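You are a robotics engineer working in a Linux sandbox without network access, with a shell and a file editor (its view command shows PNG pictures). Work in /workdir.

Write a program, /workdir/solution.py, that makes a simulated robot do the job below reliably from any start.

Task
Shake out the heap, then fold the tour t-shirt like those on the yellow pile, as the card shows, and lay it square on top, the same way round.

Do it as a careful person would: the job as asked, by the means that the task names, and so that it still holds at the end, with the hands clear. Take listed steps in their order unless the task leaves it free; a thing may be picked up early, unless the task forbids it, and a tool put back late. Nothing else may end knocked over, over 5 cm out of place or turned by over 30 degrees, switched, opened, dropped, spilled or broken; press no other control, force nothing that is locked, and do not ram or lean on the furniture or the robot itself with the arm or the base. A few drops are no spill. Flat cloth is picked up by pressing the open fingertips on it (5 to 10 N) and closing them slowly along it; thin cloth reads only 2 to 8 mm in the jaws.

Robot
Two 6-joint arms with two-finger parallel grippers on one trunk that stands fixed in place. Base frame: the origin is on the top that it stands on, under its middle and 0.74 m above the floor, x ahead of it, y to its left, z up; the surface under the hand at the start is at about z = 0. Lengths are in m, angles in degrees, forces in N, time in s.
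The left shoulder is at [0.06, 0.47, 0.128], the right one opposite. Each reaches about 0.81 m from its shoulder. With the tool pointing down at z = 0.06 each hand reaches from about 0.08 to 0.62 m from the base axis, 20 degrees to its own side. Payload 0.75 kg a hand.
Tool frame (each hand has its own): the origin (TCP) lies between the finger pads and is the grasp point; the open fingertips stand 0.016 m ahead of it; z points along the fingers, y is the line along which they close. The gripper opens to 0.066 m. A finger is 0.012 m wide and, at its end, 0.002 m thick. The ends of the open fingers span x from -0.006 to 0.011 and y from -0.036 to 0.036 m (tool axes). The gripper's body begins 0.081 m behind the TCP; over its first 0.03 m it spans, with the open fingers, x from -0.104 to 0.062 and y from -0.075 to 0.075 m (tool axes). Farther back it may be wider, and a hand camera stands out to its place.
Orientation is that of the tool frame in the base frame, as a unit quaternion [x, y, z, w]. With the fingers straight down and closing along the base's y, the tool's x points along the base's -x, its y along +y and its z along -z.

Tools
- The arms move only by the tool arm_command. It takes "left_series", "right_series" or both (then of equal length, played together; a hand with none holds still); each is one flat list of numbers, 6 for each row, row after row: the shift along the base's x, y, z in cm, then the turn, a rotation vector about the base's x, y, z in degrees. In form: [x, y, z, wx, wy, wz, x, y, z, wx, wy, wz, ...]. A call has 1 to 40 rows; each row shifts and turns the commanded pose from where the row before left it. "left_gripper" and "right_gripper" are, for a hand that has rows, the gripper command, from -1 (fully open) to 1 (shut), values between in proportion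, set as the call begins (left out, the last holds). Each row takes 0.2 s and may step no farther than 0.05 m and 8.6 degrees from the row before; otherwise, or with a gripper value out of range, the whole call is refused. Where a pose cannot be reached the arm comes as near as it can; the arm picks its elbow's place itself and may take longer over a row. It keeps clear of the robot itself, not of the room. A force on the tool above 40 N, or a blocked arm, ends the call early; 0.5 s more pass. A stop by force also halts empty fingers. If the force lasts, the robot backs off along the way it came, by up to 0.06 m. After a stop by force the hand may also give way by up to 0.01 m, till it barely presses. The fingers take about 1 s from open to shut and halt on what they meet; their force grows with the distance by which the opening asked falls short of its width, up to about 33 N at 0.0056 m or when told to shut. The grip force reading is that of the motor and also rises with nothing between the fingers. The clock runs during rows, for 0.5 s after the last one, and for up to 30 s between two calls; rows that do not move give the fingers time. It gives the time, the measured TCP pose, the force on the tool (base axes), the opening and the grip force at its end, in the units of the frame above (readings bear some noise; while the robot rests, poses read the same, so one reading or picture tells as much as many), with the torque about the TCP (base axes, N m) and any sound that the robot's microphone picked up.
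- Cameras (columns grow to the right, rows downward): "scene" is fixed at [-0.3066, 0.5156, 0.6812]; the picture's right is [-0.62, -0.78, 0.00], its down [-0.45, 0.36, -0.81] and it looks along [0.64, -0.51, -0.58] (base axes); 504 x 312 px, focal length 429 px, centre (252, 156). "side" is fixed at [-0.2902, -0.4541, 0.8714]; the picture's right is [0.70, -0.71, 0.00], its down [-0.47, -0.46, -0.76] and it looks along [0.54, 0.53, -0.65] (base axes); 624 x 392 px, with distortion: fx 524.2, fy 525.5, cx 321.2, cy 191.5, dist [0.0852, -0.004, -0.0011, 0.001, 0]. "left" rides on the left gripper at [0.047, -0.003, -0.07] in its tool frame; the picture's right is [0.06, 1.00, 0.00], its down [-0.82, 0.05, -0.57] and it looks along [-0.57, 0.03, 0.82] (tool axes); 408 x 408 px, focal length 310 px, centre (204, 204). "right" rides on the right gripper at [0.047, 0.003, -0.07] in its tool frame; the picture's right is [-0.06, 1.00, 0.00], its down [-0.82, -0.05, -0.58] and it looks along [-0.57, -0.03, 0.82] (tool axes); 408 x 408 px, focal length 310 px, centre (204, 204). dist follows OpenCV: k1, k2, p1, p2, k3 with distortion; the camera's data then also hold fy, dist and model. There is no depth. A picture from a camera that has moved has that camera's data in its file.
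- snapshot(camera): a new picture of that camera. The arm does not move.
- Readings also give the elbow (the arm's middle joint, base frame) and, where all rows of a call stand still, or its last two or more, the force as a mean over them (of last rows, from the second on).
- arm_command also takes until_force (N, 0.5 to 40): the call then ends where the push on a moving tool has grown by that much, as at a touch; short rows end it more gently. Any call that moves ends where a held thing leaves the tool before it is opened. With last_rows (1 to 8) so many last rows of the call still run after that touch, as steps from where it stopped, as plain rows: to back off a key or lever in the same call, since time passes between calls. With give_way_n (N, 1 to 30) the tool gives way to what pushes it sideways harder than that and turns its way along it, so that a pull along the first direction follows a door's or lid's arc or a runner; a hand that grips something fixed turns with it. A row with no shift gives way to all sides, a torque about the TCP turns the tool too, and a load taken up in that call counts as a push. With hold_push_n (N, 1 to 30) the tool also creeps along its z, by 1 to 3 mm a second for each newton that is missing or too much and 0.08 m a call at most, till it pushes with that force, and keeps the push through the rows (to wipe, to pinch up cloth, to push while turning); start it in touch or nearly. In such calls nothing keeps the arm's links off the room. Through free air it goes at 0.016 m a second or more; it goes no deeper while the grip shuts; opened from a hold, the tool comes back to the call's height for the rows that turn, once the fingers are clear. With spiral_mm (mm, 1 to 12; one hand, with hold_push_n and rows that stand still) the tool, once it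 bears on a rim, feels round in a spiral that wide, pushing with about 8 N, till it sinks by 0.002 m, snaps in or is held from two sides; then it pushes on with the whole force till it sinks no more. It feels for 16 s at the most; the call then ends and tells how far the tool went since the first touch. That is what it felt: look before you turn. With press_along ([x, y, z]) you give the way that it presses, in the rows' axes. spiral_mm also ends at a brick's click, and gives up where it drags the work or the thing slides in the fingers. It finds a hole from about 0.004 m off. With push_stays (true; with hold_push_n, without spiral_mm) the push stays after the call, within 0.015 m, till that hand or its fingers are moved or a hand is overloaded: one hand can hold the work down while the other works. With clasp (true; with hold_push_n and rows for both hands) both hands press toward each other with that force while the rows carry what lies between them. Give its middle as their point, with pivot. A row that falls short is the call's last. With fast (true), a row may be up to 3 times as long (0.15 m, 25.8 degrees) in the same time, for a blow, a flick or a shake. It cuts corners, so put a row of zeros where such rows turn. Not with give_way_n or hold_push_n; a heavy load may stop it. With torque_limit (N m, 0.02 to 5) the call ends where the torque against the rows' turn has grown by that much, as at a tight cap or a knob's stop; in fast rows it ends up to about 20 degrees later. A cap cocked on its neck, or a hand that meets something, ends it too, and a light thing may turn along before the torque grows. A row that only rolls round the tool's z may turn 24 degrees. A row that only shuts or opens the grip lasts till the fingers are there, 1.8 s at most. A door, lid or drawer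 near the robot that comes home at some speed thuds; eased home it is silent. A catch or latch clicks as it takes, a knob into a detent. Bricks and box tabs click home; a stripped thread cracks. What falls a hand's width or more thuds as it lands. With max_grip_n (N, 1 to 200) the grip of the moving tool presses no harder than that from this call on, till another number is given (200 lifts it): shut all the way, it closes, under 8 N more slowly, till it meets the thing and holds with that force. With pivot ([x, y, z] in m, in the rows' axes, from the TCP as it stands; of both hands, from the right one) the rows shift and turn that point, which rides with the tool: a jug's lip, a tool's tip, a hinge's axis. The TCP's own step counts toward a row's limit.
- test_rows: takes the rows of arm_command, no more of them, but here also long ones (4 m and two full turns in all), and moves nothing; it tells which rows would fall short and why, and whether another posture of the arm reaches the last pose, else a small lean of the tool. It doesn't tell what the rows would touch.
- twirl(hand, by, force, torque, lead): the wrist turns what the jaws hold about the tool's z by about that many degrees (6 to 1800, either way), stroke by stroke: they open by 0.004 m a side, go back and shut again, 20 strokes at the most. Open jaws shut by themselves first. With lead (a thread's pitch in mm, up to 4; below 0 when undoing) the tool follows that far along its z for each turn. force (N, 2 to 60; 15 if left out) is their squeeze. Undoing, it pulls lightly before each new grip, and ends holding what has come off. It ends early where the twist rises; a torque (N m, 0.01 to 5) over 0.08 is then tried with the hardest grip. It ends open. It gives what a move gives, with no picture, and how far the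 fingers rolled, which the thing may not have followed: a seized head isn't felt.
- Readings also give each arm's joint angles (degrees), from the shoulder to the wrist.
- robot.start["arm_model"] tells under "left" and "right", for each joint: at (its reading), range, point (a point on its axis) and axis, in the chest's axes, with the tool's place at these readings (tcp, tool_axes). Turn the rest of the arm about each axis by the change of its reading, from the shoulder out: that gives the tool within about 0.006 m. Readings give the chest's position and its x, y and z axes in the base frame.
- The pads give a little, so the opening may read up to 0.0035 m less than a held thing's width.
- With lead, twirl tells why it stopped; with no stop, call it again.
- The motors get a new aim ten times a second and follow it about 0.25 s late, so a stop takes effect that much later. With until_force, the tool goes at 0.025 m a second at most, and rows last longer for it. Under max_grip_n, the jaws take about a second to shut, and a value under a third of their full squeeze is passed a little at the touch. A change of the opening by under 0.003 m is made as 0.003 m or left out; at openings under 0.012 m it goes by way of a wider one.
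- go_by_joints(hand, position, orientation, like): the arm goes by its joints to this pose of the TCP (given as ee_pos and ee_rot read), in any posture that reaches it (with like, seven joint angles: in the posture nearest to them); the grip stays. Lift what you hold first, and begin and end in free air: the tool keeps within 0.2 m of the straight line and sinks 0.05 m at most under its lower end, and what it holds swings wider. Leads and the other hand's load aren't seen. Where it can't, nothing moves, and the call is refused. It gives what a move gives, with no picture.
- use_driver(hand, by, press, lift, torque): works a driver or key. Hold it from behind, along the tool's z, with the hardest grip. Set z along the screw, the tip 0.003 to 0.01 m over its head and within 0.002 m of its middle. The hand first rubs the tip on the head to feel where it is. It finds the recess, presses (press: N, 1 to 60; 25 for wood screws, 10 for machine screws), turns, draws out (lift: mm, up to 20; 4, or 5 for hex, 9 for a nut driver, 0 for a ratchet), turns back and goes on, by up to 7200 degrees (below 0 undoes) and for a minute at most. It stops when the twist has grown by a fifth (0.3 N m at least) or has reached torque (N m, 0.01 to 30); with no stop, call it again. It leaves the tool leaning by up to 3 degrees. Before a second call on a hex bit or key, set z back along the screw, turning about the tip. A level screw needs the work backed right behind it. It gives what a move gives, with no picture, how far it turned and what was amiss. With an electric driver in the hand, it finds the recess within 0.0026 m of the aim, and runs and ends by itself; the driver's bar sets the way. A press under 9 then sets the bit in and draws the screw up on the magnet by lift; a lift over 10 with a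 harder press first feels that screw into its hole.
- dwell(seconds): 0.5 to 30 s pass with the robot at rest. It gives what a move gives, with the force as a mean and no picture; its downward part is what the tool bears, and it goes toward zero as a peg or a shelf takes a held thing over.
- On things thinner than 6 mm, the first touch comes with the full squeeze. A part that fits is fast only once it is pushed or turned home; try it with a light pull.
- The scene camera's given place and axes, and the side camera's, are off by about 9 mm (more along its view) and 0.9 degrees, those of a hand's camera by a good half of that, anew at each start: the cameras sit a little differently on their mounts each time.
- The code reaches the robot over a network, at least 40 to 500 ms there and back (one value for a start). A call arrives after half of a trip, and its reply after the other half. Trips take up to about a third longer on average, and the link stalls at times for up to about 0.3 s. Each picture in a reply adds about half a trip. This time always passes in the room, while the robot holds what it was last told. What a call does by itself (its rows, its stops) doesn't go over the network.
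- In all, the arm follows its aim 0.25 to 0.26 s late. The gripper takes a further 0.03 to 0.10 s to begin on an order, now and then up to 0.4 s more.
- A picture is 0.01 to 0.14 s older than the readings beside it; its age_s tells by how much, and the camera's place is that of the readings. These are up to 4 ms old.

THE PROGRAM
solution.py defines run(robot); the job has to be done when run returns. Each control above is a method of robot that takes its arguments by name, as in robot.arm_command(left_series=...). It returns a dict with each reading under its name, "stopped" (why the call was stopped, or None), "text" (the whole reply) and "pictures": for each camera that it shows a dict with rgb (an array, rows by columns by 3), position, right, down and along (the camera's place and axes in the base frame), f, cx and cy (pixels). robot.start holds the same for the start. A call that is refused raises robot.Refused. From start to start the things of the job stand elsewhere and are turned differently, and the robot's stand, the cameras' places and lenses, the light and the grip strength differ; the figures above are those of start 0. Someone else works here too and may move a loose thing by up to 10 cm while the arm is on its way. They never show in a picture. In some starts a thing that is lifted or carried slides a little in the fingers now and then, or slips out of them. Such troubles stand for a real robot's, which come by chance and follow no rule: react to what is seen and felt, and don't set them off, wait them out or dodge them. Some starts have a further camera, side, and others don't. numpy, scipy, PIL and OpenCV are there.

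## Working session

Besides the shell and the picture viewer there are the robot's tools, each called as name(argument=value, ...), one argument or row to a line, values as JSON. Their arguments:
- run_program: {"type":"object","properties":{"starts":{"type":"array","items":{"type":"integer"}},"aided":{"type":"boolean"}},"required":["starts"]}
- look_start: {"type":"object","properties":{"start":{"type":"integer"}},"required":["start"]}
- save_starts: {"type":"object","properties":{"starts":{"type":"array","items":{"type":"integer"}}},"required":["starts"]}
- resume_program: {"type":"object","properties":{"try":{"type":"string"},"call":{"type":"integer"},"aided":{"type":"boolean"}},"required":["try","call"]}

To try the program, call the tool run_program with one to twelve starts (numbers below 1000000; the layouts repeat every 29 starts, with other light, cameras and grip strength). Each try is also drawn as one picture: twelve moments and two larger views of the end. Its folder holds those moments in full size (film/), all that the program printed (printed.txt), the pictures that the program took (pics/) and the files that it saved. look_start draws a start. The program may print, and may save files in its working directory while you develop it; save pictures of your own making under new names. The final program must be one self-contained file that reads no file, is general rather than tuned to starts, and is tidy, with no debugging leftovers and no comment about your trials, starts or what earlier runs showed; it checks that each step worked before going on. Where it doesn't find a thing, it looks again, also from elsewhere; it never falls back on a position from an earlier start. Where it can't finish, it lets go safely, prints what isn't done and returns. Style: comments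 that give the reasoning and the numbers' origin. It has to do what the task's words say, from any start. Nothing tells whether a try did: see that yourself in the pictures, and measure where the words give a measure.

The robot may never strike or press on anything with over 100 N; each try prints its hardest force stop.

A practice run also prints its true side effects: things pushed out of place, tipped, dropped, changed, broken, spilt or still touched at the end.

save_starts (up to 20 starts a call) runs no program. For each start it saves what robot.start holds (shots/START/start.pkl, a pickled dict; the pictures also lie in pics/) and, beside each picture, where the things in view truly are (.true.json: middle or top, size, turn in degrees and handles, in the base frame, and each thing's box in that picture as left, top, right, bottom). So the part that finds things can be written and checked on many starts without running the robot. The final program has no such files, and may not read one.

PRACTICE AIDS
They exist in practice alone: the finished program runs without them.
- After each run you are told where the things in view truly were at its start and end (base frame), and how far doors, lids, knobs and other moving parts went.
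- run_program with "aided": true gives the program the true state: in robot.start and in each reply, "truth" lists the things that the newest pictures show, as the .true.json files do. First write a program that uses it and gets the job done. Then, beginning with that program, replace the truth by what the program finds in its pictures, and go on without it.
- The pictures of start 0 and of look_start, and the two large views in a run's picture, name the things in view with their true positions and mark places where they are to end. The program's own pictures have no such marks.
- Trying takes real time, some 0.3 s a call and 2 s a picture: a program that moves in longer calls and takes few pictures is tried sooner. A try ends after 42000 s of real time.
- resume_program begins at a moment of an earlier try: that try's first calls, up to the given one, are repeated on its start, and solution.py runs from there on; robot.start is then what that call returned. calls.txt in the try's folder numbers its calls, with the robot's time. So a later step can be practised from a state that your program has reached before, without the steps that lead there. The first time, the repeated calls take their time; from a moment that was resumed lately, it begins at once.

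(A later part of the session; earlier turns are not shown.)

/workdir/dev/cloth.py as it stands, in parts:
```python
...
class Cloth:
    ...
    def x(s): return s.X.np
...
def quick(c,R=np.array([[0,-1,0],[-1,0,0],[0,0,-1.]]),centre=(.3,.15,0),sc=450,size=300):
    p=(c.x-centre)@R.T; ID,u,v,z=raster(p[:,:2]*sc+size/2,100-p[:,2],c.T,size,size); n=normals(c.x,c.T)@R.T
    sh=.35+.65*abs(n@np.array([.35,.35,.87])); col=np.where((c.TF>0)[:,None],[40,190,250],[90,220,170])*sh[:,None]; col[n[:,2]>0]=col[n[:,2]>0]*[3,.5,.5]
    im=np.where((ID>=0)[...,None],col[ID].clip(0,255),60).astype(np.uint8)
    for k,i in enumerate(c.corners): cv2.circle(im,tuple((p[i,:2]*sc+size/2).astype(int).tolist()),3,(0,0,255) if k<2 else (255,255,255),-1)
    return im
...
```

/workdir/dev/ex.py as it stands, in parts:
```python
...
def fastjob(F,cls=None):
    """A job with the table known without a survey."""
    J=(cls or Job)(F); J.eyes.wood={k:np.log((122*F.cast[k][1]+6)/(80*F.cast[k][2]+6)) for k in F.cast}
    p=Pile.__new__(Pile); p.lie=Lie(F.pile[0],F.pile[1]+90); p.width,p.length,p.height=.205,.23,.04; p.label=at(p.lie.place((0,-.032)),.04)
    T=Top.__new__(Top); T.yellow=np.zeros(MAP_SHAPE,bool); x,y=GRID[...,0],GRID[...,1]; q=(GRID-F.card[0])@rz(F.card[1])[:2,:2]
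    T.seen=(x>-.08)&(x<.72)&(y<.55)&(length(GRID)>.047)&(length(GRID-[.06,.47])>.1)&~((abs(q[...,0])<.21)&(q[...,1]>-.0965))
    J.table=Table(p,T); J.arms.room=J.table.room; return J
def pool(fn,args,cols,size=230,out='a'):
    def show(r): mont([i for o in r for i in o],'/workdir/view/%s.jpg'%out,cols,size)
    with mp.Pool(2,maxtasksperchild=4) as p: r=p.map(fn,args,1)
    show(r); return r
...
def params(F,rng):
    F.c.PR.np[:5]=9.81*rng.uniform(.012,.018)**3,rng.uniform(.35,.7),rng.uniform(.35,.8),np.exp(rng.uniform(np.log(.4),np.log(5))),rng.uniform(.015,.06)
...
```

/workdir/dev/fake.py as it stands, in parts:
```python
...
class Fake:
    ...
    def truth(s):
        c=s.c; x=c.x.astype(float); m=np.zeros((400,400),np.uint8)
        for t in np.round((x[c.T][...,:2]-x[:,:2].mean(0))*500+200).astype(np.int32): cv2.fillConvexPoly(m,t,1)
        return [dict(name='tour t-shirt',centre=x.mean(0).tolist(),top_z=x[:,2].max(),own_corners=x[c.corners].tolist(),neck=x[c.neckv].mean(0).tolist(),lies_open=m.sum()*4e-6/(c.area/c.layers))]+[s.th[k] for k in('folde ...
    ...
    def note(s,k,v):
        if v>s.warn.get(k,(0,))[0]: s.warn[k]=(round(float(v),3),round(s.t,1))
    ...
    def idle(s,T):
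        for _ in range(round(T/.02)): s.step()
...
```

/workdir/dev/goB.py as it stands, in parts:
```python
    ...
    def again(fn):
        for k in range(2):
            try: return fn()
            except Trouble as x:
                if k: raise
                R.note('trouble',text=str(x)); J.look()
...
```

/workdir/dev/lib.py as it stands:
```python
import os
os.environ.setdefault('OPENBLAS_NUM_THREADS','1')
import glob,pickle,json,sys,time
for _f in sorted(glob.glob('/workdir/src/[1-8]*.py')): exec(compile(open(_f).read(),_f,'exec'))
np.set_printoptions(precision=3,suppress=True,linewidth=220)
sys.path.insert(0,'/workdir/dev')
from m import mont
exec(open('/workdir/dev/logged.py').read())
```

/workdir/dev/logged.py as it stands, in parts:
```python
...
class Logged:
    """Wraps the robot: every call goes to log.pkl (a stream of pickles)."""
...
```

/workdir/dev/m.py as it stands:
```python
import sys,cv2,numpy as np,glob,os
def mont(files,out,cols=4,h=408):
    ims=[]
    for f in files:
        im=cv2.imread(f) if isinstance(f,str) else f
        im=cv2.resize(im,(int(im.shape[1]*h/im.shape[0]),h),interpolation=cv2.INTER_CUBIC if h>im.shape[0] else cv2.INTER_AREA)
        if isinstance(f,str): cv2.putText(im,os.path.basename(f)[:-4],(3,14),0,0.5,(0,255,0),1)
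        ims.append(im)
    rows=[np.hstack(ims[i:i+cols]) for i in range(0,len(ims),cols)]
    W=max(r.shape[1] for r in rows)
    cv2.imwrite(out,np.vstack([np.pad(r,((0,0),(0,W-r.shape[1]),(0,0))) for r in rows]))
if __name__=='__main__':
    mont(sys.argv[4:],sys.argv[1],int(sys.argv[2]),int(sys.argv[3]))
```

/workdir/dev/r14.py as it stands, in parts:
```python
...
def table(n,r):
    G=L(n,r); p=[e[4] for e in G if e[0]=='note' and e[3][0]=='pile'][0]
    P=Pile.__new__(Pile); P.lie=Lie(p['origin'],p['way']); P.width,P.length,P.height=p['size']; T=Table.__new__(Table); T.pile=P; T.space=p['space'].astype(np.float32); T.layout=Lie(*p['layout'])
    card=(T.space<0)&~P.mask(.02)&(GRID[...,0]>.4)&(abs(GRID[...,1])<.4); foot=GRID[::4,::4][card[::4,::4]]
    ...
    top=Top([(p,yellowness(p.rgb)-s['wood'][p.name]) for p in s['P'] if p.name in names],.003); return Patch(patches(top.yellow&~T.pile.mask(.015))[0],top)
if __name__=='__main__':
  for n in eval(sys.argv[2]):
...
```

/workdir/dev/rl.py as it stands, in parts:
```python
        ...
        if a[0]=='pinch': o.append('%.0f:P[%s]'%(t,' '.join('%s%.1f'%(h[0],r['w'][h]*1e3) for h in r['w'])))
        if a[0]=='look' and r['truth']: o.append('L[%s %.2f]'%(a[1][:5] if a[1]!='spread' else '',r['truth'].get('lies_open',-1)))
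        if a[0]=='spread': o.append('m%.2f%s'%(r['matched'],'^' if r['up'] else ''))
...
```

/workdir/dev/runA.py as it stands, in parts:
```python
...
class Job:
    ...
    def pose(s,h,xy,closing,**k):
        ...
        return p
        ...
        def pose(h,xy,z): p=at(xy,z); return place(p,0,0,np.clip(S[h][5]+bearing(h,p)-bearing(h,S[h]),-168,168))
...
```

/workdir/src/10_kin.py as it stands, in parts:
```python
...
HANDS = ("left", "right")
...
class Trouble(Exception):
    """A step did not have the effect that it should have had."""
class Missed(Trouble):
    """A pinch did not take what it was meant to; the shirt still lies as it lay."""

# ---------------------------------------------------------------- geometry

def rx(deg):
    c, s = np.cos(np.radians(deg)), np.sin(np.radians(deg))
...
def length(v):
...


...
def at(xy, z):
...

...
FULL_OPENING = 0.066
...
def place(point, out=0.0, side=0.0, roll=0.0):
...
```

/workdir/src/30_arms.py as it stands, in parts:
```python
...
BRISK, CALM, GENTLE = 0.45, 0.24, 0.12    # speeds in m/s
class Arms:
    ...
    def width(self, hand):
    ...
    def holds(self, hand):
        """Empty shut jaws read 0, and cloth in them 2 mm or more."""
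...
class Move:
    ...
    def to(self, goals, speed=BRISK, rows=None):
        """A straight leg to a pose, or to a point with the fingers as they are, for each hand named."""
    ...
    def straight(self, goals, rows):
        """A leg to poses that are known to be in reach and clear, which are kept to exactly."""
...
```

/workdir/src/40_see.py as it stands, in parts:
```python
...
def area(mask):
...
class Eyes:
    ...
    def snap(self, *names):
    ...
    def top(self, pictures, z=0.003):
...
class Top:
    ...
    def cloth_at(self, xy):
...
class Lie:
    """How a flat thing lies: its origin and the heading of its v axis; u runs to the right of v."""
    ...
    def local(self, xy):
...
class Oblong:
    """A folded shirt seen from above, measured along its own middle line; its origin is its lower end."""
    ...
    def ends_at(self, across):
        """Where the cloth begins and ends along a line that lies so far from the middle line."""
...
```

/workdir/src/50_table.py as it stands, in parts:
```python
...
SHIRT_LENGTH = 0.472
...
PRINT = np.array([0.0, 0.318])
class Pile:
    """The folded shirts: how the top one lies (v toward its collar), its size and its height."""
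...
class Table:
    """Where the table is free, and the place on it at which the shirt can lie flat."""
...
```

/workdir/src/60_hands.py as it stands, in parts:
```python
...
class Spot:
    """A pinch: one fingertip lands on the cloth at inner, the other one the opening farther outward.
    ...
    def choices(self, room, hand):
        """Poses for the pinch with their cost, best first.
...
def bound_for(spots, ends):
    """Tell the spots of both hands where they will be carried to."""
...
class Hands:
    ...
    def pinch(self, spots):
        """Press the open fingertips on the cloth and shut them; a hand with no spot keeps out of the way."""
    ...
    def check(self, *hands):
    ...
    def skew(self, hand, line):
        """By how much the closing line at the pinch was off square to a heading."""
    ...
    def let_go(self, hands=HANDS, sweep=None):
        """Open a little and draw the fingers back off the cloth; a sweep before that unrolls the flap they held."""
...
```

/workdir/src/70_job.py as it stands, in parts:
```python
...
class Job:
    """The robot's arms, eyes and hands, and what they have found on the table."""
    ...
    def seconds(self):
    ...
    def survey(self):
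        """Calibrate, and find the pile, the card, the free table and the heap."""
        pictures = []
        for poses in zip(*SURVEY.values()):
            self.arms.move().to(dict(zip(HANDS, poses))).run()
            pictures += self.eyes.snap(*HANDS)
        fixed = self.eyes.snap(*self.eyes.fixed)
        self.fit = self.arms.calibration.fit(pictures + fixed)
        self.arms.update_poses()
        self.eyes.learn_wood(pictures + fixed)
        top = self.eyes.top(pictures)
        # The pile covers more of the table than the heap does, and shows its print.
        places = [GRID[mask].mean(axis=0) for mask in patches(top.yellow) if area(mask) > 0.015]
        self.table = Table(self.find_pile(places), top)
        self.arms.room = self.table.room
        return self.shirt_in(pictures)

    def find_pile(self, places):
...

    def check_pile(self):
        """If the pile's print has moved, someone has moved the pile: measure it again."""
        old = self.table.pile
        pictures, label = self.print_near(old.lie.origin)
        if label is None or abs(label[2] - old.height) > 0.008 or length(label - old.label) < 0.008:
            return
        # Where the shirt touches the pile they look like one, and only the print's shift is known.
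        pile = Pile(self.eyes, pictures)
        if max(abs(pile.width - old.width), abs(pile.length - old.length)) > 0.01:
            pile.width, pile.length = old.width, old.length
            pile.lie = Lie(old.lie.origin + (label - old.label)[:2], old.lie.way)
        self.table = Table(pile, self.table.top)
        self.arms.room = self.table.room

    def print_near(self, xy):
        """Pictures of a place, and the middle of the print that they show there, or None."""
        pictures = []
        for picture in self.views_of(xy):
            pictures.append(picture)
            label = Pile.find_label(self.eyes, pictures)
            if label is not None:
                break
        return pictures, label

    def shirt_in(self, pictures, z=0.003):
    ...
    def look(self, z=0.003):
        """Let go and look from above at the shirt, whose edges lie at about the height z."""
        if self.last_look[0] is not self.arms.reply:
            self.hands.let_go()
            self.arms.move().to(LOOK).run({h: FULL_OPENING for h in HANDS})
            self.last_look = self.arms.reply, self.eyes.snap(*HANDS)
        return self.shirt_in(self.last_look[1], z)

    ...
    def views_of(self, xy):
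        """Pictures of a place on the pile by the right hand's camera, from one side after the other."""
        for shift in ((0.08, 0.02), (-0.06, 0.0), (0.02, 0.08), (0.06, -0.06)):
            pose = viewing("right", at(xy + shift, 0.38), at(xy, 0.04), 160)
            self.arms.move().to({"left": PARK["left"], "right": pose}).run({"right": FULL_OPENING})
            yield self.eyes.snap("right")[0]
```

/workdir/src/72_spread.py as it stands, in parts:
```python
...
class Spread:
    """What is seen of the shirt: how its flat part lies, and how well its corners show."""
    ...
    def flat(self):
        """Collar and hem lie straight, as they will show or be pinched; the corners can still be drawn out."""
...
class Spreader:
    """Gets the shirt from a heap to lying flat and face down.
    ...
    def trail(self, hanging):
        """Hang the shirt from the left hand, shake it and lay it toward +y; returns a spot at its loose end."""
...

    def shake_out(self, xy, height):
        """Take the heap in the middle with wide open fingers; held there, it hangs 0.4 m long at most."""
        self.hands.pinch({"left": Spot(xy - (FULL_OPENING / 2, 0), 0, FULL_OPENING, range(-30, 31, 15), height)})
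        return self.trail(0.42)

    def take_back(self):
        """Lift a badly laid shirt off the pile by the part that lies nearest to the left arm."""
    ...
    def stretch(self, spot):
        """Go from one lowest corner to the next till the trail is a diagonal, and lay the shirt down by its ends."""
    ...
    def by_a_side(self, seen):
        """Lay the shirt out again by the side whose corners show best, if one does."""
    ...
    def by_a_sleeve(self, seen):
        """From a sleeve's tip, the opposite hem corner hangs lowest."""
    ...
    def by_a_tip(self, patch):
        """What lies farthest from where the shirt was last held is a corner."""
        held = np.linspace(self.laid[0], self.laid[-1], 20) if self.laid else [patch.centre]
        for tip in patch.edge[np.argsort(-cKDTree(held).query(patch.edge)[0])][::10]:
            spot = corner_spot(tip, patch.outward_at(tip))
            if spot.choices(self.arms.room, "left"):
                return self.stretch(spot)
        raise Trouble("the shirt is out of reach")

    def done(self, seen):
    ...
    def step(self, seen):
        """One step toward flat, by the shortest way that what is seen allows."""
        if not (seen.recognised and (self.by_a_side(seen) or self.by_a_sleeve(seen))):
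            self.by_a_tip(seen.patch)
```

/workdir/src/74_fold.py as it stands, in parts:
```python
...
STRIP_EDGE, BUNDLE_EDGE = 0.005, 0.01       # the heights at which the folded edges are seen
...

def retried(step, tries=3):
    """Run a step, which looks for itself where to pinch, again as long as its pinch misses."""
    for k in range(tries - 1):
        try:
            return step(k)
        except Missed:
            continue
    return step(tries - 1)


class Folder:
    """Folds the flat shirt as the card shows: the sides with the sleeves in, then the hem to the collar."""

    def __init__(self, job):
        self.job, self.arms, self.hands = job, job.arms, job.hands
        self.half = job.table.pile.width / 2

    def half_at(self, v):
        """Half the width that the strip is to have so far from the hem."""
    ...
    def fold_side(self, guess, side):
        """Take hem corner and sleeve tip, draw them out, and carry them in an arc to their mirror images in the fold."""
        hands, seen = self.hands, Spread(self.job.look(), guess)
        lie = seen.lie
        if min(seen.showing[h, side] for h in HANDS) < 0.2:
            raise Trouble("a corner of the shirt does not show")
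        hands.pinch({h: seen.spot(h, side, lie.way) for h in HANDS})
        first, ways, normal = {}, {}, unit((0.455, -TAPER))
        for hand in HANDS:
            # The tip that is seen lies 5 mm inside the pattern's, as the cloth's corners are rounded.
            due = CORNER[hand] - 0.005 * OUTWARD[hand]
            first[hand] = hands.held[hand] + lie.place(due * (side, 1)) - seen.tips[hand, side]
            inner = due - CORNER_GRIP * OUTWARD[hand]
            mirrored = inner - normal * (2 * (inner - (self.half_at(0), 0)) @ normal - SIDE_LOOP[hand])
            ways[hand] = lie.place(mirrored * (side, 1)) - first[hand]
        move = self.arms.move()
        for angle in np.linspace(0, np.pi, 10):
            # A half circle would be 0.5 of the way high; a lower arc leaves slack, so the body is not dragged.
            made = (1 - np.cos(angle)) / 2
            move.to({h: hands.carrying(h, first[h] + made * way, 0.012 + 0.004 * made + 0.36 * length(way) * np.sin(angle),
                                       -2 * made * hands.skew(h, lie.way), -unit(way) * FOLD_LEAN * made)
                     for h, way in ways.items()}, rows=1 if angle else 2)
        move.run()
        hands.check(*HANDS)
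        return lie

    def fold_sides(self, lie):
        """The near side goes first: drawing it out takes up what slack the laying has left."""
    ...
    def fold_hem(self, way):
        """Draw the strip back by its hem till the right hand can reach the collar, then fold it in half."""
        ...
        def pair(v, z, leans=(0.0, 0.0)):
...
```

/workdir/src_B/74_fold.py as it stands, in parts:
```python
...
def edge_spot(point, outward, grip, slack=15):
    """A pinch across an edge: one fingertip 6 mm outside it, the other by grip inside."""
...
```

```bash
cd /workdir/src && cat > 76_stack.py <<'EOF'
# ---------------------------------------------------------------- stacking

BUNDLE_U = 0.062        # the bundle is held beside the collar, so far from its middle line
BUNDLE_GRIPS = (0.04, 0.05, 0.056)
BOTH_HALVES = 0.005     # the jaws read up to 4.5 mm on the shoulder alone, and 6.5 mm or more with the hem
STACK_THICK, STACK_END, STACK_SWEEP, STACK_LEAN = 0.004, 0.03, None, 45


class Stacker:
    """Lays the folded shirt on the pile, and checks how it lies there."""

    def __init__(self, job):
        self.job, self.arms, self.hands = job, job.arms, job.hands
        self.size = None        # the bundle's length
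        self.lifted = False     # whether it has been on its way to the pile

    def lift(self, lie, edge, grip, sides, height):
        """Pinch both halves at the collar end, edge from the fold; returns the move that lifts them."""
        hands, pile, hanging = self.hands, self.job.table.pile, edge - grip
        spots = {h: edge_spot(lie.place((side * BUNDLE_U, edge)), lie.way, grip, STACK_THICK, height)
                 for h, side in zip(HANDS, sides)}
        hands.pinch(bound_for(spots, {h: pile.lie.place((side * BUNDLE_U, 0.07)) for h, side in zip(HANDS, (-1, 1))}))
        if min(map(self.arms.width, HANDS)) < BOTH_HALVES:
            raise Missed("a hand has the shoulder without the hem")
        self.lifted = True
        move = self.arms.move()
        # Going back toward the fold while rising peels the bundle off without dragging it.
        for share, z in ((1, height + 0.05), (0.65, height + 0.7 * hanging), (0.3, hanging + 0.09)):
            move.to(hands.pair(lie.place((0, share * hanging + grip / 2)), lie.way - 90 * sides[0], 2 * BUNDLE_U, z), CALM)
        return move

    def over_pile(self, v, z, lean):
        pile = self.job.table.pile
        return self.hands.pair(pile.lie.place((0, v)), pile.lie.way + 90, 2 * BUNDLE_U, pile.height + z,
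                               leans=-lean * pile.lie.axes[:, 1])

    def lay(self, move, hanging):
        """Set the hanging bundle down fold first and go on toward the pile's collar, which brings the print up."""
        # Setting the fold down a little too far back leaves the last bit to be drawn straight.
        first, last = -self.size / 2 - 0.015, hanging - self.size / 2
        move.to(self.over_pile(first, hanging + 0.04, STACK_LEAN), CALM).run()
        self.hands.check(*HANDS)
        self.hanging()
        move = self.arms.move().to(self.over_pile(first, hanging - 0.012, STACK_LEAN), rows=2)
        for made in np.linspace(0, 1, 9)[1:]:
            z = STACK_END + (hanging - 0.012 - STACK_END) * (1 - made)**0.9
            move.to(self.over_pile(first + made * (last - first), z, STACK_LEAN), rows=1)
        move.run()
        self.hands.check(*HANDS)
        self.hands.let_go(sweep=at(STACK_SWEEP[0] * self.job.table.pile.lie.axes[:, 1], STACK_SWEEP[1]) if STACK_SWEEP else None)

    def hanging(self):
        pass

    def carry(self, way, grip):
        """Take the bundle from the table to the pile."""
        bundle, pile = Oblong(self.job.look(BUNDLE_EDGE), way), self.job.table.pile
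        if abs(bundle.length - pile.length) > 0.025 or abs(bundle.widths.max() - pile.width) > 0.02:
            raise Trouble("the folded shirt is not of the pile's size")
        self.size = np.mean([bundle.ends_at(side * BUNDLE_U)[1] for side in (1, -1)])
        move = self.lift(bundle.lie, self.size, grip, (1, -1), 0.0)
        self.lay(move.to(self.over_pile(0.08, self.size - grip + 0.06, 0), CALM), self.size - grip)

    def misses(self):
        """The bundle's offset from the pile's middle, its thickness, and by how much it sticks out."""
        pile = self.job.table.pile
        pictures, label = self.job.print_near(pile.lie.origin)
        if label is None:
            raise Trouble("the print does not show on top")
        uv = pile.lie.local(self.job.eyes.top(pictures, (label[2] + pile.height) / 2).cloth_at(label).points)
        offset = pile.lie.local(label[:2]) - (0, self.size / 2 - SHIRT_LENGTH + PRINT[1])
        return offset, label[2] - pile.height, np.r_[-uv.min(axis=0), uv.max(axis=0)] - np.tile((pile.width / 2, pile.length / 2), 2)

    def lay_again(self, offset, grip):
        """Lift the bundle off the pile, where it lies by an offset, and lay it down anew."""
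        pile = self.job.table.pile
        fold = offset - (0, self.size / 2)
        # Both fingertips have to land on the pile, or one of them would push it.
        edge = min(self.size, pile.length / 2 - 0.014 - fold[1])
        self.lay(self.lift(Lie(pile.lie.place(fold), pile.lie.way), edge, grip, (-1, 1), pile.height), edge - grip)

    def stack(self, way):
        retried(lambda k: self.carry(way, BUNDLE_GRIPS[k]))
        for mends_left in (2, 1, 0):
            offset, thickness, out = self.misses()
            if abs(offset).max() < 0.015 and out.max() < 0.015 and thickness < 0.036:
                return
            if mends_left:
                retried(lambda k: self.lay_again(offset, BUNDLE_GRIPS[k]))
        raise Trouble("the shirt does not lie square on the pile")
EOF
cat > 78_run.py <<'EOF'
# -------------------------------------------------------------- all in turn

MOST_SECONDS = 900


def work(job):
    """Spread, fold and stack the shirt, beginning again from what is seen whenever a step fails."""
    job.survey()
    spreader, stacker, trouble = Spreader(job), Stacker(job), None
    while job.seconds() < MOST_SECONDS:
        try:
            if trouble is not None and not isinstance(trouble, Missed) or stacker.lifted:
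                trouble, lifted, stacker.lifted = None, stacker.lifted, False
                if not job.check_pile() and lifted:
                    spreader.stretch(retried(lambda _: spreader.take_back()))
            trouble, seen = None, Spread(job.look())
            if not spreader.done(seen):
                spreader.step(seen)
                continue
            folder, spreader.progress = Folder(job), []
            way = folder.fold_sides(seen.lie).way
            way = retried(lambda _: folder.fold_hem(way))
            job.look()
            return stacker.stack(way)
        except OutOfSight:
            raise
        except Trouble as caught:
            trouble = caught
            job.troubled(caught)
    raise Trouble("the time is up")
EOF
python3 - <<'EOF'
s=open('72_spread.py').read()
s=s.replace('''    def shake_out(self, xy, height):
        """Take the heap in the middle with wide open fingers; held there, it hangs 0.4 m long at most."""
        self.hands.pinch({"left": Spot(xy - (FULL_OPENING / 2, 0), 0, FULL_OPENING, range(-30, 31, 15), height)})
        return self.trail(0.42)
''','''    def shake_out(self, height):
        """Take the heap in the middle with wide open fingers; held there, it hangs some 0.4 m long."""
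        middle = self.job.look().centre
        self.hands.pinch({"left": Spot(middle - (FULL_OPENING / 2, 0), 0, FULL_OPENING, range(-30, 31, 15), height)})
        return self.trail(0.42)
''').replace('''        if not (seen.recognised and (self.by_a_side(seen) or self.by_a_sleeve(seen))):
''','''        if not self.laid:
            # The heap is some 7 cm high; each pinch that misses it goes deeper.
            self.stretch(retried(self.shake_out, (0.05, 0.03, 0.012)))
        elif not (seen.recognised and (self.by_a_side(seen) or self.by_a_sleeve(seen))):
''').replace(" if self.laid else [patch.centre]","")
open('72_spread.py','w').write(s)
s=open('74_fold.py').read()
a=s.index('def retried'); b=s.index('class Folder'); s=s[:a]+s[b:]
open('74_fold.py','w').write(s)
s=open('10_kin.py').read()
s=s.replace('''

# ---------------------------------------------------------------- geometry''','''

def retried(step, choices=range(3)):
    """Run a step with one choice after the other, as long as its pinch misses."""
    for choice in choices[:-1]:
        try:
            return step(choice)
        except Missed:
            continue
    return step(choices[-1])


# ---------------------------------------------------------------- geometry''',1)
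open('10_kin.py','w').write(s)
s=open('76_stack.py').read()
s=s.replace('retried(lambda k: self.carry(way, BUNDLE_GRIPS[k]))','retried(lambda grip: self.carry(way, grip), BUNDLE_GRIPS)').replace('retried(lambda k: self.lay_again(offset, BUNDLE_GRIPS[k]))','retried(lambda grip: self.lay_again(offset, grip), BUNDLE_GRIPS)')
s=s.replace('''        move = self.lift(bundle.lie, self.size''','''        self.job.check_pile()
        move = self.lift(bundle.lie, self.size''')
s=s.replace('''        fold = offset - (0, self.size / 2)
''','''        self.hands.let_go()
        fold = offset - (0, self.size / 2)
''')
open('76_stack.py','w').write(s)
s=open('78_run.py').read()
s=s.replace("            job.look()\n","")
open('78_run.py','w').write(s)
s=open('70_job.py').read()
s=s.replace('''        self.arms.room = self.table.room
        return self.shirt_in(pictures)
''','''        self.arms.room = self.table.room
''').replace('the free table and the heap."""','and the free table."""').replace("the pile, the card, and","the pile, the card and")
a=s.index('    def check_pile'); b=s.index('    def print_near')
s=s[:a]+'''    def check_pile(self):
        """Whether the pile's own print shows; if that has moved, the pile is measured again."""
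        old = self.table.pile
        pictures, label = self.print_near(old.lie.origin)
        if label is None or abs(label[2] - old.height) > 0.008:
            return False
        if length(label - old.label) > 0.01:
            pile = Pile(self.eyes, pictures)
            # Where the shirt touches the pile they look like one, and only the print's shift is known.
            if max(abs(pile.width - old.width), abs(pile.length - old.length)) > 0.01:
                pile.width, pile.length = old.width, old.length
                pile.lie = Lie(old.lie.origin + (label - old.label)[:2], old.lie.way)
            self.table = Table(pile, self.table.top)
            self.arms.room = self.table.room
        return True

    def troubled(self, trouble):
        pass

'''+s[b:]
s=s.replace('''        for shift in ((0.08, 0.02)''','''        self.hands.let_go()
        for shift in ((0.08, 0.02)''')
open('70_job.py','w').write(s)
EOF
cd ../dev; cat > goD.py <<'EOF'
A_={'HEM_SIDES':(1,-1)}; S0={'STACK_THICK':0}; SS={'STACK_SWEEP':(.025,.012)}; HI={'STACK_END':.04}; LO={'STACK_END':.022}
LANES={0:{**LO},28:{**A_,**LO,**SS},21:{**A_,'HEM_SWEEP':None,**HI},11:{'HEM_END':.04,**HI,**SS},8:{**A_,'HEM_END':.04,**S0},18:{'ACROSS':0,'HEM_SWEEP':(.035,.015),**S0,**SS},
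 3:{**A_,'HEM_END':.022,'HEM_SWEEP':(.035,.015),**SS},1:{'HEM_END':.022,'HEM_GRIP':.026,**LO,**S0},2:{**A_,'HEM_GRIP':.026,**HI,**S0},4:{'HEM_GRIP':.038,**SS},6:{**A_,'HEM_GRIP':.038,'ACROSS':0,**LO},23:{'HEM_SWEEP':None,**HI,**SS}}
def mm(x): return (np.asarray(x)*1e3).round().astype(int).tolist()
def after(cls,name,fn,before=None):
    f=getattr(cls,name)
    def w(s,*a,**k):
        if before: before(s,*a)
        r=f(s,*a,**k)
        if fn: fn(s,r,*a)
        return r
    setattr(cls,name,w)
def watch(J,R):
    """notes and extra pictures"""
    H,A,E=J.hands,J.arms,J.eyes; pinch,let_go=H.pinch,H.let_go; J.stage='spread'; J.why=0; tr=lambda:R.truth.get('tour t-shirt')
    def stage(n): return lambda *a:setattr(J,'stage',n if isinstance(n,str) else n(*a))
    def pinch2(spots):
        if J.why: R.note('say',J.why); J.why=0
        R.note('spots',spots={h:vars(s) for h,s in spots.items()})
        try: pinch(spots)
        finally: R.note('pinch',w={h:A.width(h) for h in spots},pose=dict(A.pose))
        if J.stage in('hem','stack','mend'): E.snap(*spots)
    def let_go2(hs=HANDS,sweep=None):
        if any(A.holds(h) for h in HANDS):
            R.note('release',w={h:A.width(h) for h in HANDS},pose=dict(A.pose))
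            if J.stage in('hem','stack','mend'): E.snap(*HANDS,*E.fixed)
        let_go(hs,sweep)
    H.pinch,H.let_go=pinch2,let_go2
    def looked(s,r,*a):
        if J.fresh:
            if J.stage!='spread': E.snap(*E.fixed)
            R.note('look',J.stage,truth=tr())
    after(Job,'look',looked,lambda s,*a:setattr(J,'fresh',J.last_look[0] is not A.reply))
    after(Job,'look_past_right_hand',lambda *a:R.note('look','keep',truth=tr()))
    def surveyed(*a):
        p=J.table.pile; R.note('cal',fit=J.fit,errors=A.calibration.errors,wood=E.wood)
        R.note('pile',origin=p.lie.origin,way=p.lie.way,size=(p.width,p.length,p.height),label=p.label,layout=(J.table.layout.origin,J.table.layout.way),truth=dict(R.truth),space=J.table.space.astype(np.float16))
    after(Job,'survey',surveyed)
    after(Job,'print_near',lambda s,r,*a:R.note('label',label=r[1],n=len(r[0])))
    after(Job,'check_pile',lambda s,r:R.note('say','pile%d'%r))
    after(Job,'troubled',lambda s,r,x:(R.note('trouble',text=str(x)),setattr(J,'stage','spread')))
    after(Spread,'__init__',lambda s,*a:R.note('spread',matched=s.matched,rec=s.recognised,up=s.face_up,lie=(s.lie.origin,s.lie.way),area=area(s.patch.mask),showing=s.showing,flat=s.flat()))
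    after(Oblong,'__init__',lambda s,*a:(R.note('lie',lie=(s.lie.origin,s.lie.way),size=s.length,widths=s.widths),R.note('say','O%d%s'%(s.length*1e3,mm(s.widths[::4])))))
    for k in('by_a_side','by_a_sleeve','by_a_tip','take_back'): after(Spreader,k,None,lambda *a,k=k:setattr(J,'why',k[5:]))
    after(Spreader,'trail',lambda s,r,*a:(R.note('look','trail',truth=tr(),held=s.laid[0]),R.note('say','%d'%(1e3*length(r.inner-s.laid[0])))))
    after(Folder,'fold_side',stage(lambda s,r,g,side:'side%d'%side))
    after(Folder,'strip',stage('hem'))
    after(Folder,'collar_found',lambda s,r,st,g:(R.note('look','drag',truth=tr(),pose=dict(A.pose),collar=r,guess=g.origin),R.note('say','c%s'%mm(g.local(r)))))
    after(Stacker,'lift',None,stage(lambda s,*a:'mend' if a[-1] else 'stack'))
    after(Stacker,'hanging',lambda *a:(E.snap(*E.fixed),R.note('look','hang',truth=tr(),pose=dict(A.pose),w={h:A.width(h) for h in HANDS})))
    f=Stacker.misses
    def misses(s):
        try: r=f(s)
        finally: E.snap(*E.fixed); R.note('look','end',truth=tr(),all=dict(R.truth))
        R.note('say','off%s th%d out%s'%(mm(r[0]),r[1]*1e3,mm(r[2]))); s.n=getattr(s,'n',0)+1
        return (r[0],1,r[2]) if s.n==1 and FORCE else r
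    Stacker.misses=misses
    def step(s,seen):
        if R.t>TMAX: raise TimeoutError('tmax')
    after(Spreader,'step',None,step)
FORCE,TMAX=True,270
def job(R):
    J=Job(R); watch(J,R)
    try: work(J); R.note('say','DONE')
    except (Trouble,TimeoutError) as x: R.note('say','END '+str(x))
def run(robot):
    import traceback
    cv2.setNumThreads(1)
    R=Logged(robot); R.until=time.time()+140*60; V=LANES.get(int(os.getcwd().split('start')[-1].split('_')[0]),{}); globals().update(V); R.note('variant',V=V)
    try: job(R)
    except Exception: R.note('error',text=traceback.format_exc())
EOF
sed -i "s/if a\[0\]=='look' and r\['truth'\]:/if a[0]=='look' and r['truth'] and a[1] not in('trail','hang','drag'):/" rl.py
time python3 tryB.py goD.py "[0,28,21,11,8,18]"; python3 rl.py f "[0,28,21,11,8,18]"
```

```text
28 {'overstretch': (0.016, 87.1)}
0 {'overstretch': (0.004, 135.7)}
11 {'overstretch': (0.021, 100.5)}
21 {'overstretch': (0.005, 133.8)}
18 {'overstretch': (0.021, 180.0)}
8 {}
== 0 wall 2 min sim 277: cal(0,0.00) L[ 0.22] m0.19 22:P[l2.0] 314 36:P[l2.0] 523 47:P[r2.0] L[keep 0.62] m0.77 64:P[l2.0] L[ 0.84] m1.18^ sleeve 83:P[l2.0] 495 95:P[r2.0] L[keep 0.68] m0.85^ 112:P[l2.0] L[ 0.97] m1.33 side 132:P[l2.0 r2.0] L[ 1.00] m1.70 m1.70 152:P[l2.0 r2.0] L[side- 0.68] m0.99 m0.99 165:P[l2.0 r2.0] L[side1 0.39] O459[130, 146, 166] T(the sides are not folded to the pile's w) pile1 L[ 0.39] m0.42 tip 182:P[l2.0] 476 196:P[l2.0] 508 207:P[r2.0] L[keep 0.62] m0.73 L[ 0.64] m0.76 sleeve 228:P[l2.0] 517 240:P[r2.0] L[keep 0.61] m0.63 L[ 0.61] m0.65 sleeve 261:P[l2.0] 499 273:P[r0.0] T(a pinch came up empty) L[ 0.38] m0.35 END tmax
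== 28 wall 2 min sim 302: cal(0,0.00) L[ 0.18] m0.16 21:P[l2.0] 261 35:P[l2.0] 512 47:P[r2.0] L[keep 0.62] m0.67 63:P[l2.0] L[ 0.95] m1.21^ side 83:P[l2.0 r2.0] L[ 1.00] m1.52 side 103:P[l2.0 r2.0] L[ 1.00] m1.53 side 123:P[l2.0 r2.0] L[ 1.00] m1.53^ side 142:P[l2.0 r2.0] L[ 1.00] m1.51 side 162:P[l2.0 r2.0] L[ 1.00] m1.59 m1.59 182:P[l2.0 r2.0] L[side- 0.69] m0.93 m0.93 196:P[l2.0 r2.0] L[side1 0.39] O460[138, 144, 154] T(the sides are not folded to the pile's w) pile1 L[ 0.39] m0.41 tip 213:P[l2.0] 467 227:P[l2.0] 530 238:P[r2.0] L[keep 0.44] m0.37 L[ 0.44] m0.37 tip 260:P[l2.0] 505 272:P[r2.0] L[keep 0.62] m0.87^ 288:P[l2.0] L[ 0.95] m1.37 END tmax
== 21 wall 2 min sim 309: cal(0,0.00) L[ 0.19] m0.25 22:P[l2.0] 297 36:P[l2.0] 476 49:P[l2.0] 498 61:P[r2.0] L[keep 0.56] m0.45^ L[ 0.56] m0.46^ sleeve 82:P[l2.0] 513 94:P[r2.0] L[keep 0.63] m0.92^ 111:P[l2.0] L[ 0.97] m1.38 side 131:P[l2.0 r2.0] L[ 0.97] m1.38 side 150:P[l2.0 r2.0] L[ 0.98] m1.45^ side 170:P[l2.0 r2.0] L[ 0.98] m1.41 m1.41 190:P[l2.0 r2.0] L[side- 0.68] m0.80 m0.80 204:P[l2.0 r2.0] L[side1 0.38] O448[132, 150, 160] T(the sides are not folded to the pile's w) pile1 L[ 0.38] m0.43 tip 220:P[l2.0] 481 234:P[l2.0] 508 245:P[r2.0] L[keep 0.64] m0.81 L[ 0.64] m0.84 sleeve 267:P[l2.0] 499 278:P[r2.0] L[keep 0.62] m0.68^ 295:P[l2.0] L[ 0.98] m1.42 END tmax
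== 11 wall 1 min sim 277: cal(0,0.00) L[ 0.21] m0.27 22:P[l2.0] 332 36:P[l2.0] 483 49:P[l2.0] 513 61:P[r2.0] L[keep 0.67] m0.76 77:P[l2.0] L[ 0.87] m0.96^ side 97:P[l2.0 r2.0] L[ 0.89] m0.93^ side 117:P[l2.0 r2.0] L[ 0.91] m0.88 side 136:P[l2.0 r2.0] L[ 0.92] m0.99 side 156:P[l2.0 r2.0] L[ 0.94] m0.95^ sleeve 176:P[l2.0] 510 187:P[r2.0] L[keep 0.51] m0.41^ 204:P[l2.0] L[ 0.92] m1.01 side 224:P[l2.0 r2.0] L[ 0.91] m0.98 side 244:P[l2.0 r2.0] L[ 0.94] m0.92^ side 263:P[l2.0 r2.0] L[ 0.92] m0.97 END tmax
== 8 wall 2 min sim 308: cal(0,0.00) L[ 0.16] m0.21 22:P[l2.0] 393 36:P[l2.0] 453 49:P[l2.0] 477 62:P[l2.0] 496 73:P[r2.0] L[keep 0.53] m0.39 L[ 0.53] m0.43 tip 97:P[l2.0] 503 108:P[r2.0] L[keep 0.50] m0.37^ L[ 0.50] m0.39^ tip 130:P[l2.0] 514 141:P[r2.0] L[keep 0.61] m0.71 L[ 0.61] m0.71 sleeve 162:P[l2.0] 480 176:P[l2.0] 482 189:P[l2.0] 482 200:P[r2.0] L[keep 0.51] m0.31^ L[ 0.52] m0.35^ tip 221:P[l2.0] 513 232:P[r2.0] L[keep 0.58] m0.44 L[ 0.59] m0.39 sleeve 254:P[l2.0] 455 268:P[l2.0] 465 281:P[l2.0] 483 293:P[r2.0] L[keep 0.53] m0.35 L[ 0.53] m0.38 END tmax
== 18 wall 2 min sim 292: cal(0,0.00) L[ 0.19] m0.27 22:P[l2.0] 233 36:P[l2.0] 460 49:P[l2.0] 449 63:P[l2.0] 472 74:P[r2.0] L[keep 0.54] m0.42^ 91:P[l2.0] L[ 0.85] m1.03 sleeve 109:P[l2.0] 519 121:P[r2.0] L[keep 0.59] m0.49 138:P[l2.0] L[ 0.95] m1.25^ side 157:P[l2.0 r2.0] L[ 0.79] m0.90^ side 177:P[l2.0 r2.0] L[ 0.85] m0.79^ side 196:P[l2.0 r2.0] L[ 0.81] m0.81^ side 216:P[l2.0 r2.0] L[ 0.93] m1.06^ sleeve 236:P[l2.0] 480 250:P[l2.0] 496 261:P[r2.0] L[keep 0.70] m0.94^ 278:P[l2.0] L[ 0.95] m1.26 END tmax
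real	4m54.664s
user	9m34.858s
sys	0m1.291s
```

```bash
cd /workdir/dev; cat > f1.py <<'EOF'
from ex import *
import lib
lib.BOTH_HALVES=0
def one(a):
    n,V=a if isinstance(a,tuple) else (a,{}); old={k:getattr(lib,k) for k in V}; vars(lib).update(V)
    F=Fake(n%29,n//29,aided=False,flat=((.27,-.05),90,1)); J=fastjob(F); L=J.table.layout; F.c.flat(L.origin,L.way,-1); F.c.run(20); params(F,np.random.default_rng(n)); D=Folder(J); S=Stacker(J); ims=[]; log=[]; I=lambda x:(np.array(x)*1e3).round().astype(int).tolist()
    def rec(t): ims.append(cv2.resize(quick(F.c,centre=(*F.c.x[:,:2].mean(0),0),sc=420,size=240),(240,240))); cv2.putText(ims[-1],'%d %s'%(n,t),(2,12),0,.42,(255,255,255),1)
    pin=J.hands.pinch
    def pin2(sp):
        rec(''); pin(sp); log.append('/'.join('%.0f,%.0f'%(J.hands.skew(h,sp[h].outward-90),length(J.arms.pose[h][3:5])) for h in sp))
    J.hands.pinch=pin2
    def strip(way): s=Oblong(J.look(.005),way); log.append(I(s.widths[::4])); J.table.pile.width=s.widths.max(); return s
    D.strip=strip
    def fin(): F.idle(.5); x=J.table.pile.lie.local(F.c.x[:,:2])*1e3; rec('u %.0f %.0f v %.0f %.0f z %.0f'%(x[:,0].min(),x[:,0].max(),x[:,1].min(),x[:,1].max(),F.c.x[:,2].max()*1e3)); m=S.misses(); log.append([I(x) for x in m]); return m
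    try:
        way=D.fold_hem(D.fold_sides(Spread(J.look()).lie).way); b=Oblong(J.look(.01),way); x=b.lie.local(F.c.x[:,:2]); log.append('len %.0f hem %.0f'%(b.length*1e3,1e3*(x[F.c.uv[:,1]<.001,1].mean()-b.length)))
        J.table.pile.width=b.widths.max(); S.carry(way,.04); S.lay_again(fin()[0],.04); fin()
    except Exception as x: log.append([l.strip() for l in traceback.format_exc().split('\n')[-4:]] if not isinstance(x,Trouble) else x); rec('err')
    print(n,'t%.0f'%F.t,{k:v for k,v in F.warn.items()},*log,flush=True); vars(lib).update(old); return (ims[1:5]+ims[6:]+[ims[0]*0]*5)[:5]
if __name__=='__main__': pool(one,eval(sys.argv[1]),10,190)
EOF
time python3 f1.py "[(n,{'HEM_SIDES':(1,-1)} if i%2 else {}) for i,n in enumerate([0,28,21,11,8,18,3,1,2,4,6,23])]"
```

```text
0 t88 {'arms': (0.004, 36.7)} -0,12/0,12 0,0/0,0 [144, 157, 172] 0,12/0,12 len 235 hem -11 0,19/10,24 [[-4, 3], 17, [13, 0, 19, 19]] 0,19/0,8 [[-6, 11], 14, [15, 0, 29, 1]]
28 t86 {} 0,12/0,0 0,0/-30,6 [146, 155, 164] 0,12/-40,24 len 238 hem -7 0,8/50,24 [[36, 10], 18, [9, -3, 35, 31]] 0,24/-0,5 [[-7, 0], 20, [31, -4, 8, -3]]
21 t87 {'arms': (0.004, 36.7)} 0,6/0,0 0,0/0,6 [140, 152, 168] 0,12/0,12 len 239 hem -3 0,13/30,24 [[5, -8], 14, [7, -2, 13, 24]] 0,24/0,5 [[-3, 17], 17, [15, -3, 6, 9]]
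11 t87 {} -0,12/0,0 0,0/-30,12 [145, 153, 152] 0,18/-20,30 len 241 hem -21 0,8/30,30 [[11, 19], 27, [9, -6, 12, 33]] 0,19/-0,8 [[1, 9], 25, [23, -5, 7, -4]]
8 t86 {'arms': (0.003, 35.9)} 0,0/0,0 0,0/0,12 [144, 154, 160] 10,3/0,24 len 226 hem -25 0,13/10,30 [[3, 11], 22, [14, -4, 12, 23]] 0,24/0,5 [[-6, 13], 20, [21, -4, 13, -2]]
18 t86 {'arms': (0.009, 56.5)} 0,6/0,0 0,6/-15,6 [144, 154, 159] 0,18/-30,30 len 230 hem -11 0,13/10,30 [[4, 53], 26, [25, -5, 33, 27]] 0,19/0,8 [[1, 6], 30, [45, 1, 32, -5]]
3 t85 {'arms': (0.004, 36.1)} 0,0/-0,0 0,0/0,0 [138, 146, 156] -0,12/-0,12 len 221 hem -27 0,8/0,19 [[21, 28], 26, [15, -5, 19, 21]] 0,42/0,5 [[3, 8], 29, [25, -6, 13, -5]]
1 t85 {'arms': (0.0, 39.0)} 0,0/0,0 0,0/0,6 [143, 153, 165] -10,12/-10,30 len 233 hem -7 0,8/-0,19 [[-4, 2], 18, [13, -2, 11, 30]] 30,42/0,5 [[6, 14], 23, [14, -4, 16, -1]]
2 t86 {'arms': (0.005, 36.1)} -0,0/0,0 0,0/0,0 [138, 146, 154] 0,18/-0,7 len 239 hem -2 0,5/20,24 [[11, -10], 21, [12, -4, 10, 30]] 10,36/0,8 [[4, 9], 23, [16, -4, 10, 18]]
4 t87 {'arms': (0.005, 57.3)} 0,6/-0,0 0,0/0,0 [136, 148, 164] -20,12/-10,36 len 235 hem -10 0,19/20,24 [[2, 4], 15, [10, -2, 16, 34]] 10,24/0,5 [[0, 10], 20, [19, -3, 12, 9]]
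6 t87 {'arms': (0.003, 36.3)} 0,12/0,0 0,0/-15,12 [146, 154, 170] 10,7/0,18 len 239 hem -33 0,8/30,30 [[-10, 10], 41, [18, -9, 3, 14]] 0,19/0,8 [[-6, 16], 29, [16, 4, 6, 0]]
23 t87 {} -0,18/-0,0 0,0/-15,18 [144, 158, 168] -10,12/-10,30 len 237 hem -10 0,19/10,24 [[1, 14], 19, [14, -3, 26, 27]] 0,19/-0,8 [[-4, 5], 13, [23, -2, 24, -1]]
real	2m36.944s
user	5m4.126s
sys	0m1.472s
```

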